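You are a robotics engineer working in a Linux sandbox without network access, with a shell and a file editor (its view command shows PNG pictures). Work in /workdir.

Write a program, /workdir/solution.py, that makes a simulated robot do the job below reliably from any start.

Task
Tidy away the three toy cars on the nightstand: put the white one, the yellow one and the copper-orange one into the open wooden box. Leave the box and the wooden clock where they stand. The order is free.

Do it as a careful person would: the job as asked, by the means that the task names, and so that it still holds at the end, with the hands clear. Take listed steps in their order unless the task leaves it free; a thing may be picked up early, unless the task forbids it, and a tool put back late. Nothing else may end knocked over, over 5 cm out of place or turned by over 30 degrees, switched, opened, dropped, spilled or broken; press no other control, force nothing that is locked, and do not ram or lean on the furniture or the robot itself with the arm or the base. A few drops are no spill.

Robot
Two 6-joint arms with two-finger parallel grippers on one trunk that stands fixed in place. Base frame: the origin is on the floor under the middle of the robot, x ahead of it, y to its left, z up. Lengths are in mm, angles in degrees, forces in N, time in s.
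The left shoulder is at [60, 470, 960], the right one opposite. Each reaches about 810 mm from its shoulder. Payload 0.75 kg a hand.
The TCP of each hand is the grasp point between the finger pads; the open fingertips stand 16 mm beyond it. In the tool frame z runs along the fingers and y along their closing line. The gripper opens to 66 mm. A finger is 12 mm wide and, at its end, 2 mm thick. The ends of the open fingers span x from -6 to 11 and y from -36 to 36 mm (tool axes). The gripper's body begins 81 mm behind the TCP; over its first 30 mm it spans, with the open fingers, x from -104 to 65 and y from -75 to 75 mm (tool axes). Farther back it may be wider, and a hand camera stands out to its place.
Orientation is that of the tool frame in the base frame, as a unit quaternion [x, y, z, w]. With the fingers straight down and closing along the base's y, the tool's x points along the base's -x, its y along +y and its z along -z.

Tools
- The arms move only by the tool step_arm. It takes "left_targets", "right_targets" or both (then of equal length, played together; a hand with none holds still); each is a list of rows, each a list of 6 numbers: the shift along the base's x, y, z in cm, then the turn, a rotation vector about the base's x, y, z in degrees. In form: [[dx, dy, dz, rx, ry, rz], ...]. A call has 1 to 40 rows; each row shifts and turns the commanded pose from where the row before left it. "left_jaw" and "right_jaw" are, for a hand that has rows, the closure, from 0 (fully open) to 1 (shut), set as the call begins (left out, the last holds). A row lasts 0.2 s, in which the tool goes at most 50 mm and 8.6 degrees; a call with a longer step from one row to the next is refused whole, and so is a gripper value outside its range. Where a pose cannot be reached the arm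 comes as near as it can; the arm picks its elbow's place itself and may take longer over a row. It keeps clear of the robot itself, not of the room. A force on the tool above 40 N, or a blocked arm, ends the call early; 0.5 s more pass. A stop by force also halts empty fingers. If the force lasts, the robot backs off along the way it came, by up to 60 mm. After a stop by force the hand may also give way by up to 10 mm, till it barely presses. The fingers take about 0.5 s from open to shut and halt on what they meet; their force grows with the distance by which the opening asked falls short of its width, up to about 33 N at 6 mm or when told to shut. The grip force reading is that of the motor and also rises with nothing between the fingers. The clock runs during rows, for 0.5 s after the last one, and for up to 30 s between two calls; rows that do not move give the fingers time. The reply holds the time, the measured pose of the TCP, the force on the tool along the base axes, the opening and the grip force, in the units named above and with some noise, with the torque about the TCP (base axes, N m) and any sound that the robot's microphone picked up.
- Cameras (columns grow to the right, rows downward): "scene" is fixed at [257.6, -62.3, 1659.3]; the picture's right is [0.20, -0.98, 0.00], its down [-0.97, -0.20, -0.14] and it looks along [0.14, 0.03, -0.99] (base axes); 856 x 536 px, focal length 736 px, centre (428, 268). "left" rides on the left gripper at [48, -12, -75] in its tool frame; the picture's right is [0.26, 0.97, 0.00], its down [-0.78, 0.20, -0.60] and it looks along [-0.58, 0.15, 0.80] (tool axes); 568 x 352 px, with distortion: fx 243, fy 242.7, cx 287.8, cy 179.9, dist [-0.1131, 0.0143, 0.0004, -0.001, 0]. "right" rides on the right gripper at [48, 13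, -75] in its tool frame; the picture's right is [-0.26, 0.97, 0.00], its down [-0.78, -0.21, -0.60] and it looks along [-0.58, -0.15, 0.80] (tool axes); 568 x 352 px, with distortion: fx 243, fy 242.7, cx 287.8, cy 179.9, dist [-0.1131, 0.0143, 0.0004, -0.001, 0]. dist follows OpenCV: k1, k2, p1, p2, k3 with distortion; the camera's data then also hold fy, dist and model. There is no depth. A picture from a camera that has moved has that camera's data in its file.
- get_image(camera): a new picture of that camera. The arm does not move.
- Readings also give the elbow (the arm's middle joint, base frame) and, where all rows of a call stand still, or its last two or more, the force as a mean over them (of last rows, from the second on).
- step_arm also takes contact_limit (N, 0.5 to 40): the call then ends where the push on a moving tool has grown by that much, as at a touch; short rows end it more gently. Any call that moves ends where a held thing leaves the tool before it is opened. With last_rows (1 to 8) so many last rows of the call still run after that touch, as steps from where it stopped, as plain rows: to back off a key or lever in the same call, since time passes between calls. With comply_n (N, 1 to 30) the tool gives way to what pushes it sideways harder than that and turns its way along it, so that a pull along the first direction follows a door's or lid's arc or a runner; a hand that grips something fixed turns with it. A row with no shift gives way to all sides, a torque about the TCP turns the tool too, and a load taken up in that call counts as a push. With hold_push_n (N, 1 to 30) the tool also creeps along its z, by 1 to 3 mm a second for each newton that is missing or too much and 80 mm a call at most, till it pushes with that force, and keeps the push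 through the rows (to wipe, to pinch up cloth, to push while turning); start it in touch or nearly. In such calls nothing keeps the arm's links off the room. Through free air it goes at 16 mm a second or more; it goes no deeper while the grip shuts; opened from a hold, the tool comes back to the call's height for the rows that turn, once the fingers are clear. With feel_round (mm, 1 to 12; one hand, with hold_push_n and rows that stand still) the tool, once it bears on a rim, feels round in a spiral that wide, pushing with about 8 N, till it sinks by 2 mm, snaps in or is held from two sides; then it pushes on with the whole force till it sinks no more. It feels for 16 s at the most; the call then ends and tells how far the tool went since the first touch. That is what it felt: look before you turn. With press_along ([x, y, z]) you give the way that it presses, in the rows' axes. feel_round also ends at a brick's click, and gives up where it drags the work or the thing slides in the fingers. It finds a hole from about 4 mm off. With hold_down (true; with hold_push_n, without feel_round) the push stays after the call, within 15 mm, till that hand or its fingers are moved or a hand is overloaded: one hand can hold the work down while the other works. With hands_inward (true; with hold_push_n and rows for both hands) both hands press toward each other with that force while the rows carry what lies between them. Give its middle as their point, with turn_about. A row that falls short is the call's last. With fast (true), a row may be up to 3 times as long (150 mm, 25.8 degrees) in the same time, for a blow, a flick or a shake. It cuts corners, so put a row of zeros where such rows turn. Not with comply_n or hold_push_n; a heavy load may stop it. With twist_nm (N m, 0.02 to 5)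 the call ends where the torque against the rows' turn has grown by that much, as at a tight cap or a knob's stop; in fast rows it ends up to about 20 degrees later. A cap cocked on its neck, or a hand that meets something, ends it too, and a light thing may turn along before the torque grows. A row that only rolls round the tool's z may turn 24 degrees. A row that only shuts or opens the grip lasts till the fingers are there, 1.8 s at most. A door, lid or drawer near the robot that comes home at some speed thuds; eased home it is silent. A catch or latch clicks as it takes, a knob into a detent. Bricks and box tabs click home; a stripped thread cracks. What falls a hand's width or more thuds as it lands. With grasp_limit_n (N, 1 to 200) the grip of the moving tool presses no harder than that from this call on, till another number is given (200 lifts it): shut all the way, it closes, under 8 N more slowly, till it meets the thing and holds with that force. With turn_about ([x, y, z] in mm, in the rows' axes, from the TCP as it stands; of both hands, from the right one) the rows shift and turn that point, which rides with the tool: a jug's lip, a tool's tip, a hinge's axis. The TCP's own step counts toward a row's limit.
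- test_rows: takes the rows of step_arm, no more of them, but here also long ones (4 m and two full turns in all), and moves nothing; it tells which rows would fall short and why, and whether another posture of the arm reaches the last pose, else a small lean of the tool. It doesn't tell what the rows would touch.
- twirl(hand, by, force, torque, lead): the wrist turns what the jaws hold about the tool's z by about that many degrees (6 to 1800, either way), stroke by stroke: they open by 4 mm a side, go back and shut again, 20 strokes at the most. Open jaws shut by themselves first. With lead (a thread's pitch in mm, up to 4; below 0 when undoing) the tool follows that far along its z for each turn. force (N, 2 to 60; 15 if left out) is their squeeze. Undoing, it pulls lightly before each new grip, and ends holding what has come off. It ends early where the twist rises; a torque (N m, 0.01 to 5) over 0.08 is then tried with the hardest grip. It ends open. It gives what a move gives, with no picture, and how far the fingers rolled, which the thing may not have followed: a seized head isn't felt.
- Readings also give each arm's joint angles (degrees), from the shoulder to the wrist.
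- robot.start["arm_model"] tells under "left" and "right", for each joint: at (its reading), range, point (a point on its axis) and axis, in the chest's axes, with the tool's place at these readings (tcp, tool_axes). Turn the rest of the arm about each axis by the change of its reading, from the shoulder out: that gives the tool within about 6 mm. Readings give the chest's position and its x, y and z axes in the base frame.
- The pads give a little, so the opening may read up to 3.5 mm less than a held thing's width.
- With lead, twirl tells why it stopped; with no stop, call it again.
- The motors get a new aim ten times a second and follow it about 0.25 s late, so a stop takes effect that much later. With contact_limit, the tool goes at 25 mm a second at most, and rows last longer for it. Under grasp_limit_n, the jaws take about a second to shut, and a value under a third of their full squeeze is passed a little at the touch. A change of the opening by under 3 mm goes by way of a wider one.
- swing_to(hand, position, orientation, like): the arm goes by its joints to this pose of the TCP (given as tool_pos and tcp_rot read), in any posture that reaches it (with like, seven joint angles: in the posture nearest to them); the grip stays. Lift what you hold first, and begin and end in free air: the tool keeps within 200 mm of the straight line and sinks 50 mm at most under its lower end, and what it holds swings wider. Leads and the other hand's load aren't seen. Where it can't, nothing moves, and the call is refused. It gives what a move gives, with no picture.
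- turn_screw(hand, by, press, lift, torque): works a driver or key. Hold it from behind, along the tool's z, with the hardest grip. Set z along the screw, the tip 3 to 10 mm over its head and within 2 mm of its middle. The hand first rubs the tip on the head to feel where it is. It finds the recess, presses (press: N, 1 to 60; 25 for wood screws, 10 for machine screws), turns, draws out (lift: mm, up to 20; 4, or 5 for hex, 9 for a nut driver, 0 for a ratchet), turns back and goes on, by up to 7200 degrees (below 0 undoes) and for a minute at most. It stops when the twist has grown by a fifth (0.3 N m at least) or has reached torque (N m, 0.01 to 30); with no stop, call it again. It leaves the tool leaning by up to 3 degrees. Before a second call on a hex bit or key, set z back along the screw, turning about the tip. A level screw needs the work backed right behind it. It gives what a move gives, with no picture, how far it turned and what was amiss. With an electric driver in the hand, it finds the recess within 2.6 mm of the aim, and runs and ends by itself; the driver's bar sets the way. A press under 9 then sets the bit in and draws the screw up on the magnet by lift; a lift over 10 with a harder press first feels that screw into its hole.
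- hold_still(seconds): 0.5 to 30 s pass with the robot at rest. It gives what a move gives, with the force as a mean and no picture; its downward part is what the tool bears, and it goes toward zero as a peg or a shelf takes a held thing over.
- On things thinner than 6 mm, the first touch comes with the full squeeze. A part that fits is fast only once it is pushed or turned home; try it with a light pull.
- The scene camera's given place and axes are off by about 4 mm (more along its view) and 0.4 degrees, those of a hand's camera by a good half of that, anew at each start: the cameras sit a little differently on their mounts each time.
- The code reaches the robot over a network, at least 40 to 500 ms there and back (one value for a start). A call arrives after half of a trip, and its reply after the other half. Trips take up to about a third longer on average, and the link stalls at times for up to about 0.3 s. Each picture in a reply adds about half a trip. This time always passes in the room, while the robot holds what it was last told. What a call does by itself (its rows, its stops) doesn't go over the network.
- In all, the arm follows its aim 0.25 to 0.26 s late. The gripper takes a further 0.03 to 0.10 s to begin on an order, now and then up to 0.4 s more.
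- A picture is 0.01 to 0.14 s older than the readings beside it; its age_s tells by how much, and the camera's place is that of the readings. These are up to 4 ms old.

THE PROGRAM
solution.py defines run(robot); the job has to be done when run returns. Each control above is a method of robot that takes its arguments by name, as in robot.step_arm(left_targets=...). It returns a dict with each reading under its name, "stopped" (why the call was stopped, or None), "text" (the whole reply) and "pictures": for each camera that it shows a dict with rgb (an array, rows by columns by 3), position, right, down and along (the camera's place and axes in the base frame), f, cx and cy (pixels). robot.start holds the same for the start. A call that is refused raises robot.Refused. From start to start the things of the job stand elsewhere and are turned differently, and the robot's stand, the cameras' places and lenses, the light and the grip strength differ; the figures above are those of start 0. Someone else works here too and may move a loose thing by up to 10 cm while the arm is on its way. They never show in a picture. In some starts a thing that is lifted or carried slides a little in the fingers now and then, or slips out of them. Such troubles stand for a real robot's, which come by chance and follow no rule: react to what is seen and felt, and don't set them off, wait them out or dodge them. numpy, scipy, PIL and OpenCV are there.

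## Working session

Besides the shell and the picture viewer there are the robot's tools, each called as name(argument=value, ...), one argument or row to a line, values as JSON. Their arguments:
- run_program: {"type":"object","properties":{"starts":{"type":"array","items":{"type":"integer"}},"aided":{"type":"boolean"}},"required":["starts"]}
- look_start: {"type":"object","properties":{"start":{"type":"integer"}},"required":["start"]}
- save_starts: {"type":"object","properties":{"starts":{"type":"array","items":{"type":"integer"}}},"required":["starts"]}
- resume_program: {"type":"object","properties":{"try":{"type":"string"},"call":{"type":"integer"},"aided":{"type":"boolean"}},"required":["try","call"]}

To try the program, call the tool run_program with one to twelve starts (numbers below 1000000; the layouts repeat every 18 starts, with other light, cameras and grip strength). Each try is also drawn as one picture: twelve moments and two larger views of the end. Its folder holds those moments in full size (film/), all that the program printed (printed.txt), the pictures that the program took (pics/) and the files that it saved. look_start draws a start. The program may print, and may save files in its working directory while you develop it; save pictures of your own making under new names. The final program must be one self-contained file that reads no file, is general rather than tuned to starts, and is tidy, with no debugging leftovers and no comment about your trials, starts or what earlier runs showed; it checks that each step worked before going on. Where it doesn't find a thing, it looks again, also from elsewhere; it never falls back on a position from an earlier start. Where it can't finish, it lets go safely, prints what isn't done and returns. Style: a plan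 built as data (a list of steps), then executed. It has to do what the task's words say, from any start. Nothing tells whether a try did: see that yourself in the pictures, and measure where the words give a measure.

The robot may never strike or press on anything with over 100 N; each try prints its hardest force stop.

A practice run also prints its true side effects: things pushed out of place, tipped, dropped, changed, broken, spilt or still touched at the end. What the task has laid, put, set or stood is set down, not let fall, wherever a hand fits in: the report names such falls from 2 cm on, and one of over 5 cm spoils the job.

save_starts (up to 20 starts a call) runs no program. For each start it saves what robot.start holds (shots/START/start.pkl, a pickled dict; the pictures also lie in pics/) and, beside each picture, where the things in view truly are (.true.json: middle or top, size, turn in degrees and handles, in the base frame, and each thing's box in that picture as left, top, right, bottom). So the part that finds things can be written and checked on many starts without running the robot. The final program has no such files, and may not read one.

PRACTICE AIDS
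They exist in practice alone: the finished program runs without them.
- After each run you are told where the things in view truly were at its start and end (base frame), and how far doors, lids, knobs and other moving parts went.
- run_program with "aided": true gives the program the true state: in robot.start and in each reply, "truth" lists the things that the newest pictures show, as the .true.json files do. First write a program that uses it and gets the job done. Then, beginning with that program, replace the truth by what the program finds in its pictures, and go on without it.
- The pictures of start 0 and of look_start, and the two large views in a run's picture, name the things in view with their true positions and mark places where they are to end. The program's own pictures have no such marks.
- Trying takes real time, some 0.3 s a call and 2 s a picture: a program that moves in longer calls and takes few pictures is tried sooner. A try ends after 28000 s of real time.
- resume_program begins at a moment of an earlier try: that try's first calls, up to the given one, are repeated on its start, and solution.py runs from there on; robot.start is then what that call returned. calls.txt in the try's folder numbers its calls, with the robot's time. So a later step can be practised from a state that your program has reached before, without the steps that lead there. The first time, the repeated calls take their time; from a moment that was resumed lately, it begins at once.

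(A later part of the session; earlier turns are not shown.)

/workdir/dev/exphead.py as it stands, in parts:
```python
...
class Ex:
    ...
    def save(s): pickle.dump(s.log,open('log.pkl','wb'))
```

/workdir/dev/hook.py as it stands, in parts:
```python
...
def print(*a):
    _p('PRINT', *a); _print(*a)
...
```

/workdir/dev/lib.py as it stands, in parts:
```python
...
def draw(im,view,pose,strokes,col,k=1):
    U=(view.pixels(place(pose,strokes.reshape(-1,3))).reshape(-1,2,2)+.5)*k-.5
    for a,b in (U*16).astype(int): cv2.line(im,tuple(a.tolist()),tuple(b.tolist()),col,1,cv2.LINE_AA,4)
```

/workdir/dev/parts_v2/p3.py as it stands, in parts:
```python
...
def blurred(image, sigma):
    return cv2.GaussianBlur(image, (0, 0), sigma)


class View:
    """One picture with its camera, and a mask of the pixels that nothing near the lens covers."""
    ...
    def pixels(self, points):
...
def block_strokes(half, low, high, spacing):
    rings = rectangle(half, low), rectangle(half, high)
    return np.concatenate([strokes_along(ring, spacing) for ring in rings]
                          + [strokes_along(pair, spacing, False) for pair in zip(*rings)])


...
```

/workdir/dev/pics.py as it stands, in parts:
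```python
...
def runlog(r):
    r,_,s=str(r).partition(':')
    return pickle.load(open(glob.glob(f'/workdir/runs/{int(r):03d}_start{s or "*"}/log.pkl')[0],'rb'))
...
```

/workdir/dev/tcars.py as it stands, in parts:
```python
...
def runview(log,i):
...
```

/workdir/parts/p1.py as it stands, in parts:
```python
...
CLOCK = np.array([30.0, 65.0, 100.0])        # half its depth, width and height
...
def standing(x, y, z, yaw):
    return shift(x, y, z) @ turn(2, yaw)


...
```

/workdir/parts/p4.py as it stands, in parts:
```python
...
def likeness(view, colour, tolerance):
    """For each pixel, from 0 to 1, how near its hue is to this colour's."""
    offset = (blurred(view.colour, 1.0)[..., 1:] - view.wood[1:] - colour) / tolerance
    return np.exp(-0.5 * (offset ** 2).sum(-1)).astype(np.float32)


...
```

```bash
cd /workdir && cat dev/pics.py dev/tcars.py dev/common.py dev/lib.py dev/hook.py dev/build.sh dev/ed.py; ls runs shots | head -80
```

```text
# pics.py RUN [indices]: sheet of the pictures taken
from lib import *
def runlog(r):
    r,_,s=str(r).partition(':')
    return pickle.load(open(glob.glob(f'/workdir/runs/{int(r):03d}_start{s or "*"}/log.pkl')[0],'rb'))
if __name__=='__main__':
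    log=runlog(sys.argv[1]); want=[int(a) for a in sys.argv[2:]]; ims=[]; last=None
    for i,(n,kw,r) in enumerate(log):
        if n!='get_image': continue
        K=[(t['centre'][:2],t['yaw']) for t in r.get('truth',[]) if 'clock' in t['name']]
        if not want:
            print(i,kw['camera'],kw.get('step'),K if K!=last else '',end='; '); last=K or last
        if i in want:
            im=r['pictures'][kw['camera']]['rgb']
            if kw['camera']=='scene':
                v=View(r['pictures']['scene']); u=v.pixels(kw['world']['stand'][:3,3]).astype(int); x=int(np.clip(u[0]-284,0,856-568)); y=int(np.clip(u[1]-176,0,536-352)); im=im[y:y+352,x:x+568]
            im=im.copy(); cv2.putText(im,f"{i} {kw['camera']} {kw.get('step')}",(5,15),0,.5,(0,255,0)); ims.append(im)
    if ims:
        while len(ims)%3: ims.append(ims[0]*0)
        save('z.png',np.vstack([np.hstack(ims[i:i+3]) for i in range(0,len(ims),3)]))
# tcars.py: car finder on the raw starts (true room), or on the pictures of runs: tcars.py r RUN...
from pics import *
def J(d,h): return np.delete(d[h+'_joint angles'],2)*([-1,1,1,-1,1,-1] if h=='left' else 1)
def rep(found,T):
    out=''
    for n,(c,sc) in found.items():
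        if c is None: out+=f' {n[0]} none'; continue
        C=[t for t in T if 'toy' in t['name']]
        if not C: out+=f' {n[0]} {sc:.2f} nocars'; continue
        C=min(C,key=lambda t:np.hypot(*(c[:2,3]-t['centre'][:2]))); d=np.hypot(*(c[:2,3]-C['centre'][:2]))
        out+=f" {n[0]} {sc:.2f} {d:3.0f}/{wrap(yaw_of(c)-C['yaw'],180):3.0f}{'!' if (d>25)==(sc>.5) else ' '}"
    return out
def room(s):
    import os
    f=f'/workdir/dev/out/room{s}.pkl'; d,T=load(s); v=View(d['pictures']['scene'])
    for h in('left','right'): v.cover_balls(*Arm(h,d).balls(J(d,h),66))
    if not os.path.exists(f):
        w=find_room(v)[0]; cover_lamp(v,w.lamp); v.wood=wood_colour(v,w); w.box=find_box(v,w)[0]; k,sc=find_clock(v,w); w.clock=k if sc>.2 else None
        pickle.dump((w.lamp,w.stand,w.box,w.clock),open(f,'wb'))
    w=World(*pickle.load(open(f,'rb'))); cover_lamp(v,w.lamp); v.wood=wood_colour(v,w)
    return v,w,T
def one(s):
    v,w,T=room(s); t0=time.time(); out=f'{s:3d}'+rep(find_cars(v,w,PAINTS,w.stand,STAND),T)+f' t {time.time()-t0:.1f}'
    if ROLL:
        for r in (90,180,270): out+=f' |{r}'+rep(find_cars(v,w,PAINTS,w.stand,STAND,r),T)
    return out
def runview(log,i):
    n,kw,r=log[i]; cam=kw['camera']; v=View(r['pictures'][cam]); w=World(**kw['world']); st=log[0][2]
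    for h,H in kw['hands'].items():
        if h==cam: cover_fingers(v,v.pose@inverse(Hand(type('R',(),{'start':st}),h).own_view.pose),H['gap'])
        else: v.cover_balls(*Arm(h,st).balls(H['joints'],H['gap']))
    if cam=='scene': cover_lamp(v,w.lamp)
    v.wood=wood_colour(v,w)
    if v.wood is None: v.wood=np.median(v.colour.reshape(-1,3),0)
    return v,w,r.get('truth') or []
def two(a):
    R,i=a; log=LOGS[R]; v,w,T=runview(log,i); t0=time.time(); kw=log[i][1]
    out=f"{R} {i:3d} {kw['camera'][0]} {kw['step'][:8]:8}"+rep(find_cars(v,w,PAINTS,w.stand,STAND),T)+f' t {time.time()-t0:.1f}'
    if ROLL:
        for r in (90,180,270): out+=f' |{r}'+rep(find_cars(v,w,PAINTS,w.stand,STAND,r),T)
    return out
ROLL='-r' in sys.argv; A=[a for a in sys.argv[1:] if a!='-r']
if __name__=='__main__':
    from multiprocessing import Pool
    cv2.setNumThreads(1)
    if A and A[0]=='r':
        LOGS={R:runlog(R) for R in A[1:]}
        jobs=[(R,i) for R,l in LOGS.items() for i,(n,kw,r) in enumerate(l) if n=='get_image' and kw.get('world') and kw['world']['box'] is not None]
        for o in Pool(2).imap(two,jobs): print(o,flush=True)
    else:
        for o in Pool(2).imap(one,[int(a) for a in A] or range(36)): print(o,flush=True)
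import json,pickle,numpy as np,cv2
def load(s):
    d=pickle.load(open(f'/workdir/shots/{s}/start.pkl','rb'))
    T={}
    for c in ('scene','left','right'):
        for t in json.load(open(f'/workdir/shots/{s}/pics/000_{c}.true.json'))['things']:
            T.setdefault((t['name'],tuple(t['centre'])),t)
    return d,list(T.values())
def proj(p,X):
    X=np.asarray(X,float)-p['position']
    x,y,z=X@p['right'],X@p['down'],X@p['along']
    x=x/z;y=y/z
    if 'dist' in p:
        k1,k2,p1,p2,k3=p['dist']; r2=x*x+y*y; g=1+k1*r2+k2*r2*r2+k3*r2**3
        x,y=x*g+2*p1*x*y+p2*(r2+2*x*x),y*g+p1*(r2+2*y*y)+2*p2*x*y
    return np.stack([p['f']*x+p['cx'],p.get('fy',p['f'])*y+p['cy']],-1)
def ortho(p,z,x0,x1,y0,y1,res=1.0):
    xs=np.arange(x1,x0,-res); ys=np.arange(y1,y0,-res)
    X,Y=np.meshgrid(xs,ys,indexing='ij')
    uv=proj(p,np.stack([X,Y,np.full_like(X,z)],-1)).astype(np.float32)
    return cv2.remap(p['rgb'],uv[...,0],uv[...,1],cv2.INTER_LINEAR)
def save(name,im): cv2.imwrite('/workdir/dev/'+name,np.ascontiguousarray(im[...,::-1]))
import glob,sys,time
for _f in sorted(glob.glob('/workdir/parts/p*.py')): exec(compile(open(_f).read(),_f,'exec'))
from common import load,save,pickle
def draw(im,view,pose,strokes,col,k=1):
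    U=(view.pixels(place(pose,strokes.reshape(-1,3))).reshape(-1,2,2)+.5)*k-.5
    for a,b in (U*16).astype(int): cv2.line(im,tuple(a.tolist()),tuple(b.tolist()),col,1,cv2.LINE_AA,4)


# ======== DEV ONLY ========
import pickle as _pk, time as _tm, traceback as _tb
cv2.setNumThreads(1)
_LOG = []; _OUT = []; _T0 = _tm.time(); _STATE = {'n': 0, 't': 0, 'truth': None}
def _p(*a):
    _OUT.append(f"[{_STATE['n']:3d} {_STATE['t']:4.0f}s {_tm.time()-_T0:4.0f}r] " + ' '.join(str(x) for x in a))
def _f(P):
    return 'None' if P is None else f"({P[0,3]:.0f},{P[1,3]:.0f},{P[2,3]:.0f}|{yaw_of(P):.0f})"
def _true(P, key):
    T = [t for t in (_STATE['truth'] or []) if key in t['name']]
    if T and P is not None: return min(T, key=lambda t: np.hypot(*(P[:2, 3] - t['centre'][:2])))
def _err(P, key):
    t = _true(P, key)
    return '' if not t else f"err({P[0,3]-t['centre'][0]:.0f},{P[1,3]-t['centre'][1]:.0f}|{wrap(yaw_of(P)-t['yaw']-90*(key=='clock'),180):.0f})"
class _Robot:
    def __init__(s, r):
        s.r = r; s.start = r.start; s.Refused = r.Refused; _LOG.append(('start', {}, r.start)); _STATE['truth'] = r.start.get('truth')
    def __getattr__(s, name):
        def call(**kw):
            rep = getattr(s.r, name)(**kw); _STATE['n'] += 1; _STATE['t'] = rep.get('t', _STATE['t'])
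            if name == 'get_image': _STATE['truth'] = rep.get('truth')
            job = _STATE.get('job')
            extra = dict(step=_STATE.get('step'))
            if name == 'get_image' and job is not None:
                extra.update(world=None if job.world is None else _pk.loads(_pk.dumps(vars(job.world))), drift=job.hands['left'].arm.drift,
                             hands={n: dict(tool=h.tool, gap=h.gap, car=h.car, load=h.load, joints=h.joints, offsets=h.offsets) for n, h in job.hands.items()})
            _LOG.append((name, dict(kw, **extra), rep))
            if rep.get('stopped'): _p('STOPPED', rep['stopped'])
            if 'sound' in rep.get('text', '').lower(): _p('SOUND', [l for l in rep['text'].split('\n') if 'sound' in l.lower()])
            return rep
        return call
def _wrap(owner, name, after):
    g = globals(); fn = g[name] if owner is None else getattr(owner, name)
    def w(*a, **k):
        t = _tm.time(); r = fn(*a, **k); after(r, a, k, _tm.time() - t); return r
    w.__name__ = name
    if owner is None: g[name] = w
    else: setattr(owner, name, w)
def _clr(sp, q, gap, load=None):
    m, r = sp.arm.balls(q, gap)
    if load is not None: m = np.concatenate([m, place(sp.arm.tool(q) @ load, CAR_BALLS[:, :3])], -2); r = np.r_[r, [14] * 4]
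    D = [(f(local(P, m)) - r).min() for P, f, _ in sp.obstacles]
    if sp.world.box is None: D.insert(1, 999)
    return f"L{D[0]:.0f} B{D[1]:.0f} K{D[3]:.0f} C{min(D[6:-5]+[999]):.0f} o{min([D[2]]+D[4:6]+D[-5:]):.0f} J{joint_room(q).min():.0f}"
_wrap(None, 'find_room', lambda r, a, k, t: _p(f' room {_f(r[0].lamp)} {_err(r[0].lamp,"pend")} stand {_f(r[0].stand)} {r[1]:.2f}'))
_wrap(None, 'find_box', lambda r, a, k, t: _p(f' box {_f(r[0])} {_err(r[0],"box")} {r[1]:.2f}'))
_wrap(None, 'find_clock', lambda r, a, k, t: _p(f' clock {_f(r[0])} {_err(r[0],"clock")} {r[1]:.2f}'))
_wrap(None, 'find_cars', lambda r, a, k, t: _p(f' cars r{a[5]}', *[f'{n[0]} {_f(c)} {_err(c,"toy")} {s:.2f};' for n, (c, s) in r.items()]))
_wrap(Job, 'sight', lambda r, a, k, t: _p(f' sighted {_f(r)} {_err(r,"toy")} in tool', local(a[1].tool, r[:3, 3]).round(1)))
_wrap(None, 'settle_box', lambda r, a, k, t: _p(f' sighted box {k} {_f(r)} {_err(r,"box")} rim {rim_score(a[0], r):.2f} n {len(shown_strokes(a[0], r, BOX_STROKES))} moved', (r - a[1])[:3, 3].round(), 'tilt', np.degrees(r[:2, 2]).round(1)))
_wrap(None, 'reconcile', lambda r, a, k, t: _p('  cal drift', list(a[0])[0].arm.drift[:2].round(), *[h.offsets.round(1) for h in a[0]], 'rms', np.round([np.sqrt((s.misses() ** 2).mean()) for s in a[1]], 1)[-8:]))
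_sc = settle_car
def settle_car(view, world, name, pose, roll, spread, blurs, ground=1.0):
    r = _sc(view, world, name, pose, roll, spread, blurs, ground)
    if len(spread) == 4 and ground == FAINT_GROUND: _p(f'  FAINT {r[1]:.2f}')
    if len(spread) == 5:
        d = inverse(pose) @ r[0]; _p(f'  load {r[1]:.2f} moved', d[:3, 3].round(1), f'pitch {np.degrees(np.arcsin(-d[2,0])):.0f}', _err(r[0], 'toy'))
    return r
_wrap(Space, 'route', lambda r, a, k, t: _p(f' route {a[0].arm.name[0]} {"ok" if r[1] else "BAD"} {_clr(a[0], r[0], a[3], a[4])} peak {a[0].risk(r[0], *a[3:]).max():.2f} to {a[0].arm.tool(r[0][-1])[:3,3].round()}'))
_wrap(Hand, 'follow', lambda r, a, k, t: _p('   off', (a[0].tool - a[0].arm.tool(a[1][-1]))[:3, 3].round(1), (a[0].joints - a[1][-1]).round(1), 'gap', a[0].gap))
def _touch(r, a, k, t):
    n = a[0].name; z = []
    for name, kw, rep in _LOG[::-1]:
        if name != 'step_arm' or len(kw[n + '_targets']) != 1: break
        z.append((np.dot(rep[n + '_tool_pos'], a[1]), rep[n + '_force'][2]))
    z = np.array(z[::-1]); _p('   touch', r, 'z', a[0].tool[2, 3], 'steps', np.diff(z[:, 0]).round(1), 'Fz', z[:, 1].round(0))
_wrap(Hand, 'touch', _touch)
_wrap(Hand, 'set_gap', lambda r, a, k, t: _p('   gap', a[1], '->', a[0].gap))
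_wrap(None, 'choose_move', lambda r, a, k, t: _p('MOVE', r and f'{r.car} {r.hand} cost {r.cost:.2f} tilt {r.tilt:.0f}->{r.rest.tilts:.0f} grip {_f(r.grip)} rest {_f(r.rest.spots)} {"BOX" if a[0].world.in_box(r.rest.spots[:3,3]) else "relay"}'))
def _placed(r, a, k, t):
    job, hand, move = a; c = _true(job.world.cars[move.car], 'toy'); b = _true(job.world.box, 'box')
    if c and b and move.car in job.done:
        B = standing(*b['centre'], b['yaw']); B = B @ turn(2, 180 * (B[:3, 0] @ job.world.box[:3, 0] < 0)); want = local(job.world.box, move.rest.spots[:3, 3])[:2]
        _p('  PLACED wanted', want.round(), 'error', (local(B, np.array(c['centre']))[:2] - want).round(1), 'yaw', round(wrap(c['yaw'] - yaw_of(move.rest.spots), 180)))
_wrap(Job, 'confirm', _placed)
_execute = execute
def execute(job, plan):
    _STATE['job'] = job
    def steps():
        for action, *arguments in plan:
            _STATE['step'] = action.__name__
            _p(action.__name__, *[f'gripz {x.grip[2,3]:.1f} restz {x.rest.tools[2,3]:.1f} tilt {x.tilt:.0f}->{x.rest.tilts:.0f} cost {x.rest.costs:.2f}' for x in arguments if isinstance(x, Move) and action.__name__ in ('grip', 'set_down')])
            yield action, *arguments
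    return _execute(job, steps())
_print = print
def print(*a):
    _p('PRINT', *a); _print(*a)
_run = run
def run(robot):
    np.set_printoptions(suppress=True, linewidth=200)
    try:
        _run(_Robot(robot))
    except Exception:
        _p(_tb.format_exc()); _print(_tb.format_exc()[-1500:])
    finally:
        _p('end'); open('trace.txt', 'w').write('\n'.join(_OUT) + '\n'); _pk.dump(_LOG, open('log.pkl', 'wb'))
#!/bin/bash
# build.sh [dev]: concatenate the parts; with "dev" the logging hook is appended
cd /workdir; python - "$@" <<'PY'
import glob,sys
s='\n\n\n'.join(open(f).read().strip('\n') for f in sorted(glob.glob('parts/p*.py')))+'\n'
for extra in sys.argv[1:]: s+=open('dev/'+('hook' if extra=='dev' else extra)+'.py').read()
open('solution.py','w').write(s); compile(s,'solution.py','exec'); print(len(s.splitlines()),'lines')
PY
def sub(f,a,b):
    f='/workdir/parts/'+f+'.py' if '.' not in f else f
    s=open(f).read(); assert s.count(a)==1,(f,a,s.count(a)); open(f,'w').write(s.replace(a,b))
def between(f,a,z,b):
    f='/workdir/parts/'+f+'.py' if '.' not in f else f
    s=open(f).read(); assert s.count(a)==1,(f,a,s.count(a)); i=s.index(a); j=s.index(z,i+1); open(f,'w').write(s[:i]+b+s[j:])
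runs:
002_start3
003_start3
004_start16
004_start4
006_start10
007_start0
007_start13
008_start7
008_start9

shots:
0
1
10
11
12
13
14
15
16
17
18
19
2
20
21
22
23
24
25
26
27
28
29
3
30
31
32
33
34
35
4
5
6
7
8
9
```

```bash
cd /workdir && grep -v "   off\|   gap\|\] [a-z_]*$" runs/008_start9/trace.txt | cut -c1-170 | head -120
```

```text
[  1    0s    6r]  room (466,277,0|1) err(7,1|46) stand (493,234,691|45) 0.32
[  1    0s    7r]  route l ok L29 B999 K111 C999 o50 J9 peak 0.07 to [ 291.  511. 1027.]
[  3   11s   17r]  route r ok L87 B999 K277 C999 o127 J2 peak 0.03 to [ 290. -386.  964.]
[  7   20s   32r]  room (466,277,-0|1) err(7,1|46) stand (493,233,691|45) 0.33
[  8   20s   38r]  box (443,199,691|100) err(4,-3|-1) 0.28
[  8   20s   39r]  clock (646,185,791|70)  0.13
[  8   20s   41r]  cars r0 w (259,357,701|-141) err(5,0|0) 0.81; y (595,66,701|-156) err(7,-4|-4) 0.58; c (418,408,701|-148) err(6,-1|0) 0.68;
[  9   31s   47r]  route r ok L120 B146 K165 C147 o132 J6 peak 0.00 to [505.  -1. 859.]
[ 13   41s   59r]  clock (614,114,791|64) err(-85,-59|19) 0.13
[ 13   41s   60r]  route r ok L120 B146 K164 C149 o132 J5 peak 0.00 to [ 290. -386.  964.]
[ 17   52s   72r]  route l ok L54 B91 K90 C163 o54 J5 peak 0.01 to [306. 241. 868.]
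[ 20   60s   80r] PRINT Trouble: the left arm does not follow its path
[ 20   60s   81r]  route l ok L85 B283 K93 C233 o75 J5 peak 0.00 to [ 291.  511. 1027.]
[ 23   66s   89r]  box (443,199,691|100) err(4,-3|-1) 0.28
[ 23   66s   90r]  clock (645,186,791|70)  0.14
[ 23   66s   92r]  cars r0 w (259,357,701|-141) err(5,0|0) 0.81; y (595,66,701|-156) err(7,-4|-4) 0.58; c (418,408,701|-148) err(6,-1|0) 0.68;
[ 23   66s   97r] MOVE white left cost 0.87 tilt 20->14 grip (261,359,708|47) rest (391,213,709|29) BOX
[ 24   77s  107r]  route l ok L60 B85 K16 C38 o41 J6 peak 0.25 to [275. 374. 764.]
[ 29   92s  123r]  cars r0 w (257,356,701|-140) err(3,-1|1) 0.81;
[ 29   92s  124r]   cal drift [2. 1.] [ 0.  -0.  -0.   0.2 -0.1  0.2] [0. 0. 0. 0. 0. 0.] rms [0.1]
[ 29   92s  124r]  sighted (259,357,701|-141) err(5,0|0) in tool [-3.2 -1.1 69.2]
[ 29   92s  125r]  route l ok L63 B66 K14 C10 o20 J10 peak 0.29 to [266. 365. 730.]
[ 31   97s  132r]  cars r0 w (259,358,701|-141) err(5,1|0) 0.76;
[ 31   97s  132r]   cal drift [2. 0.] [ 0.  -0.  -0.   0.3 -0.1  0.2] [0. 0. 0. 0. 0. 0.] rms [0.1 0.1]
[ 31   97s  132r]  sighted (259,358,701|-141) err(5,1|0) in tool [-0.4 -0.7 31.3]
[ 31   97s  132r] grip gripz 708.5 restz 717.3 tilt 20->14 cost 0.57
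[ 38  105s  141r] STOPPED stopped in row 1 (left hand): the force on the tool passed its limit at 40 N (the readings are from after the stop); the commanded pose is now t
[ 39  107s  142r] PRINT Trouble: the left arm was stopped: stopped in row 1 (left hand): the force on the tool passed its limit at 40 N (the readings are from after the s
[ 40  108s  145r]  route l ok L56 B53 K16 C6 o13 J8 peak 0.28 to [275. 374. 765.]
[ 41  112s  151r]  route l ok L58 B85 K17 C37 o41 J6 peak 0.20 to [ 293.  511. 1027.]
[ 46  127s  168r]  box (443,199,691|100) err(4,-3|-1) 0.28
[ 46  127s  169r]  clock (646,185,791|70)  0.13
[ 46  127s  171r]  cars r0 w (259,357,701|-141) err(5,0|0) 0.81; y (595,66,701|-156) err(7,-4|-4) 0.58; c (418,408,701|-148) err(6,-1|0) 0.68;
[ 46  127s  177r] MOVE white left cost 0.92 tilt 20->21 grip (262,358,711|41) rest (397,212,709|19) BOX
[ 47  138s  185r]  route l ok L48 B83 K16 C41 o38 J6 peak 0.21 to [281. 367. 767.]
[ 53  154s  201r]  cars r0 w (260,357,701|-140) err(6,-0|1) 0.74;
[ 53  154s  201r]   cal drift [3. 0.] [-0.   0.  -0.   0.3  0.1  0.4] [0. 0. 0. 0. 0. 0.] rms [0.1 0.2 0.4]
[ 53  154s  201r]  sighted (259,357,701|-140) err(5,0|1) in tool [ 1.5  1.3 72. ]
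[ 53  154s  203r]  route l ok L47 B68 K17 C13 o28 J15 peak 0.20 to [270. 362. 733.]
[ 55  159s  208r]  cars r0 w (259,357,701|-139) err(5,-0|2) 0.71;
[ 55  159s  209r]   cal drift [3. 1.] [-0.   0.  -0.   0.4  0.1  0.6] [0. 0. 0. 0. 0. 0.] rms [0.2 0.3 0.3 0.5]
[ 55  159s  209r]  sighted (259,357,701|-140) err(5,-0|1) in tool [-1.2  1.1 34.3]
[ 55  159s  209r] grip gripz 710.1 restz 718.0 tilt 20->21 cost 0.54
[ 65  169s  218r]    touch True z 715.4356785675486 steps [ 2.1  1.5  0.2 -0.2 -0.1 -0.   0.2 -0.6] Fz [  7.   6.  16.  25.   6.  -4.  -6. -10. -13.]
[ 67  172s  223r]  route l ok L22 B28 K34 C81 o22 J11 peak 0.15 to [395. 210. 803.]
[ 71  183s  236r]   load 0.78 moved [-3.8  1.9 -2.8] pitch 4 err(-0,3|-1)
[ 71  183s  236r]  sighted box {'loose': True} (440,204,693|99) err(1,2|-2) rim 0.26 n 77 moved [-4.  4.  2.] tilt [-0.7  2.4]
[ 71  183s  237r]   cal drift [ 3. -3.] [-0.4  0.2 -0.   1.5 -0.2 -1.1] [0. 0. 0. 0. 0. 0.] rms [0.5 0.7 0.8 1.  1.2]
[ 71  183s  237r]  sighted box {'loose': False} (441,200,691|100) err(2,-2|-1) rim 0.25 n 78 moved [-2.  1.  0.] tilt [0. 0.]
[ 71  183s  243r]  route l ok L14 B22 K83 C161 o98 J30 peak 0.31 to [386. 211. 803.]
[ 72  193s  251r] set_down gripz 710.1 restz 718.3 tilt 20->18 cost 0.51
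[ 72  193s  252r]  route l ok L13 B13 K79 C143 o104 J27 peak 0.35 to [386. 211. 738.]
[ 85  206s  271r]    touch True z 722.5405631174351 steps [ 4.8  2.7  2.2  2.4  0.7  1.1  0.1 -0.1  0.   0.  -0.1] Fz [ 5.  6.  8.  6.  6.  9. 12.  3.  1. -1. -2. -6.]
[ 87  209s  274r]  route l ok L13 B16 K78 C146 o92 J28 peak 0.35 to [386. 214. 805.]
[ 89  212s  279r]  cars r0 w (387,211,709|18) err(3,-1|-1) 0.82;
[ 89  212s  279r]  sighted (387,211,710|18) err(3,-1|-1) in tool [ 23.5 -20.2  87.2]
[ 89  212s  279r]   PLACED wanted [22. 54.] error [-1.3 -1.9] yaw 1
[ 89  212s  281r]  route l ok L15 B21 K56 C60 o41 J4 peak 0.29 to [ 295.  508. 1027.]
[ 93  225s  294r]  box (443,199,691|100) err(4,-3|-1) 0.27
[ 93  225s  295r]  clock (646,185,791|70)  0.13
[ 93  225s  297r]  cars r0 w (387,211,709|15) err(3,-1|-4) 0.67; y (595,66,701|-156) err(7,-4|-4) 0.58; c (418,408,701|-148) err(6,-1|0) 0.68;
[ 93  225s  301r] MOVE yellow left cost 2.70 tilt -30->-33 grip (591,67,713|9) rest (422,167,709|180) BOX
[ 94  236s  311r]  route l ok L1 B26 K73 C42 o65 J6 peak 1.58 to [560.  77. 764.]
[101  255s  331r]  cars r0 y (594,66,701|-152) err(6,-4|-0) 0.83;
[101  255s  332r]   cal drift [ 3. -3.] [-0.3  0.2  0.1  1.5 -0.3 -0.9] [0. 0. 0. 0. 0. 0.] rms [0.5 0.7 0.9 1.  1.3 1.4]
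[101  255s  332r]  sighted (594,67,702|-153) err(6,-3|-1) in tool [-6.3 -1.3 71.8]
[101  255s  333r]  route l ok L-0 B18 K68 C8 o145 J6 peak 1.68 to [578.  71. 734.]
[105  264s  345r]  cars r0 y (595,66,701|-153) err(7,-4|-1) 0.87;
[105  264s  346r]   cal drift [ 4. -4.] [-0.4  0.2  0.2  1.6 -0.3 -0.8] [0. 0. 0. 0. 0. 0.] rms [0.6 0.7 0.9 0.9 1.3 1.4 1.4]
[105  264s  346r]  sighted (594,67,703|-153) err(6,-3|-1) in tool [-3.  -0.4 34.1]
[105  264s  346r] grip gripz 714.5 restz 717.8 tilt -30->-33 cost 0.66
[116  275s  359r]    touch True z 710.5291881457829 steps [ 3.   2.5  2.2  1.   4.4  3.5  0.8  1.5 -0.8] Fz [ 7.  8.  8.  9. 12.  9.  8. 11. 11. -1.]
[118  278s  366r]  route l ok L9 B18 K57 C67 o69 J1 peak 0.71 to [417. 168. 803.]
[122  289s  383r]   load 0.68 moved [12.5  5.5  0.6] pitch 3 err(4,-3|-3)
[122  289s  384r]  sighted box {'loose': True} (441,199,692|101) err(3,-5|-0) rim 0.24 n 66 moved [-2.  0.  2.] tilt [0.5 0.5]
[122  289s  384r]   cal drift [ 5. -4.] [-0.5  0.3  0.1  2.  -0.1 -1.1] [0. 0. 0. 0. 0. 0.] rms [0.7 1.  1.  1.  1.3 1.3 1.3 0.6]
[122  289s  385r]  sighted box {'loose': False} (442,199,691|100) err(4,-5|-1) rim 0.24 n 63 moved [-1.  0.  0.] tilt [0. 0.]
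[122  289s  390r]  route l ok L22 B27 K96 C56 o56 J3 peak 0.17 to [426. 174. 804.]
[123  298s  401r] set_down gripz 714.5 restz 719.2 tilt -30->-21 cost 0.67
[123  298s  402r]  route l ok L25 B13 K95 C12 o60 J3 peak 0.20 to [426. 174. 733.]
[136  312s  424r]    touch True z 718.6663747465252 steps [ 3.7  2.1  2.7  3.1  0.5  0.4 -0.1 -0.1 -0.1  0.1 -0.3] Fz [ 8.  7.  8.  8.  8. 11. 16.  4. -1. -3. -5. -8.]
[138  315s  429r]  route l ok L19 B7 K91 C9 o46 J3 peak 0.42 to [423. 173. 805.]
[140  319s  436r]  cars r0 y (424,162,709|-155) err(5,-4|-0) 0.77;
[140  319s  436r]  sighted (423,162,709|-156) err(4,-4|-1) in tool [-43.  -19.   81.5]
[140  319s  436r]   PLACED wanted [-25.  29.] error [-5.2 -2.4] yaw 4
[140  319s  438r]  route l ok L27 B27 K59 C60 o46 J3 peak 0.11 to [ 297.  507. 1027.]
[145  335s  455r]  box (443,198,691|102) err(4,-3|-0) 0.22
[145  335s  456r]  clock (620,226,791|82)  0.14
[145  335s  459r]  cars r0 w (387,210,709|11) err(3,0|-8) 0.60; y (425,164,709|-160) err(6,-2|-5) 0.53; c (419,409,701|-150) err(7,-0|-2) 0.62;
[145  335s  462r] MOVE None
[145  335s  462r] PRINT Not done: not seen in the box: the copper car.
```

```bash
cd /workdir/dev && export OMP_NUM_THREADS=1 OPENBLAS_NUM_THREADS=1 && python - <<'E'
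from pics import *
log=runlog('8:9')
a=log[8][2]['pictures']['scene']['rgb']; b=log[13][2]['pictures']['right']['rgb']
v=View(log[8][2]['pictures']['scene']); u=v.pixels(np.array([699.,173,800])).astype(int); print(u)
c=cv2.resize(a[max(u[1]-88,0):max(u[1]-88,0)+176,u[0]-142:u[0]+142],None,fx=4,fy=4,interpolation=cv2.INTER_CUBIC)
save('z.png',np.vstack([c,cv2.resize(b,None,fx=2,fy=2)]))
E
```

```text
[182 206]
```

View /workdir/dev/z.png

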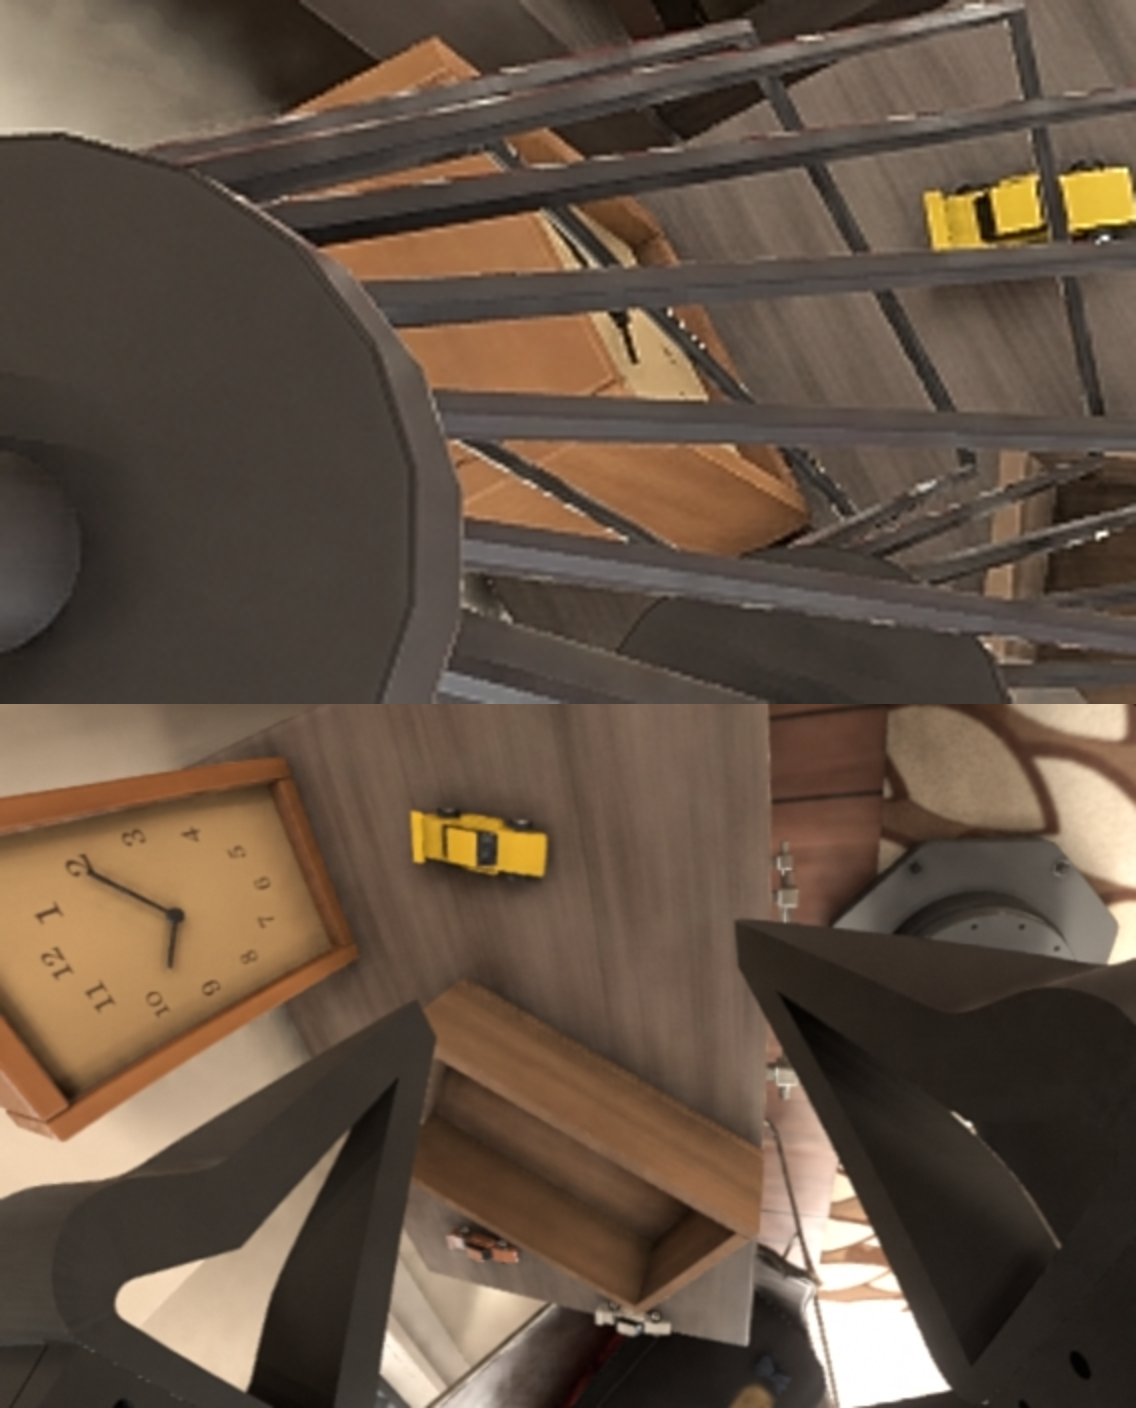

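```bash
cd /workdir/dev && export OMP_NUM_THREADS=1 OPENBLAS_NUM_THREADS=1 && python - <<'E'
from tcars import *
log=runlog('8:9')
K=[t for t in log[13][2]['truth'] if 'clock' in t['name']][0]; print(K)
P=standing(*K['centre'],K['yaw']+90)
out=[]
for i,k in ((8,4),(13,2)):
    v,w,T=runview(log,i); rgb=log[i][2]['pictures'][log[i][1]['camera']]['rgb']
    im=cv2.resize(rgb,None,fx=k,fy=k,interpolation=cv2.INTER_CUBIC)
    draw(im,v,P,block_strokes(CLOCK[:2],-CLOCK[2],CLOCK[2],30),(0,255,0),k)
    o=likeness(v,(0.22,0.25),(0.06,0.09))*v.clear
    o=cv2.resize((np.dstack([o,o,v.clear*.3])*255).astype(np.uint8),None,fx=k,fy=k)
    if i==8: im=im[118*4:294*4,40*4:324*4]; o=o[118*4:294*4,40*4:324*4]
    out.append(np.hstack([im,o]))
    print(v.wood)
    for u in ([(165,196),(190,235),(203,208),(140,135)] if i==8 else [(100,80),(60,40),(130,150),(160,90),(250,175),(300,260)]): print(u,(blurred(v.colour,1.5)[u[1],u[0]]-v.wood).round(2))
save('z.png',cv2.resize(np.vstack(out),None,fx=.7,fy=.7,interpolation=cv2.INTER_AREA))
E
```

```text
{'name': 'wooden clock', 'centre': [699.0, 173.0, 791.0], 'size': [130.0, 60.0, 200.0], 'yaw': -45.0, 'tilt': 0, 'foot_top_z': [691.0, 891.0]}
[4.6118994  0.13471745 0.12593645]
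(165, 196) [-0.25  0.03 -0.01]
(190, 235) [0.16 0.23 0.29]
(203, 208) [0.46 0.06 0.21]
(140, 135) [0.16 0.23 0.32]
[4.554266   0.20675677 0.17983764]
(100, 80) [0.41 0.05 0.23]
(60, 40) [0.01 0.26 0.31]
(130, 150) [0.09 0.26 0.34]
(160, 90) [-0.2   0.24  0.26]
(250, 175) [-0.01  0.13  0.17]
(300, 260) [-0.4   0.11  0.17]
```

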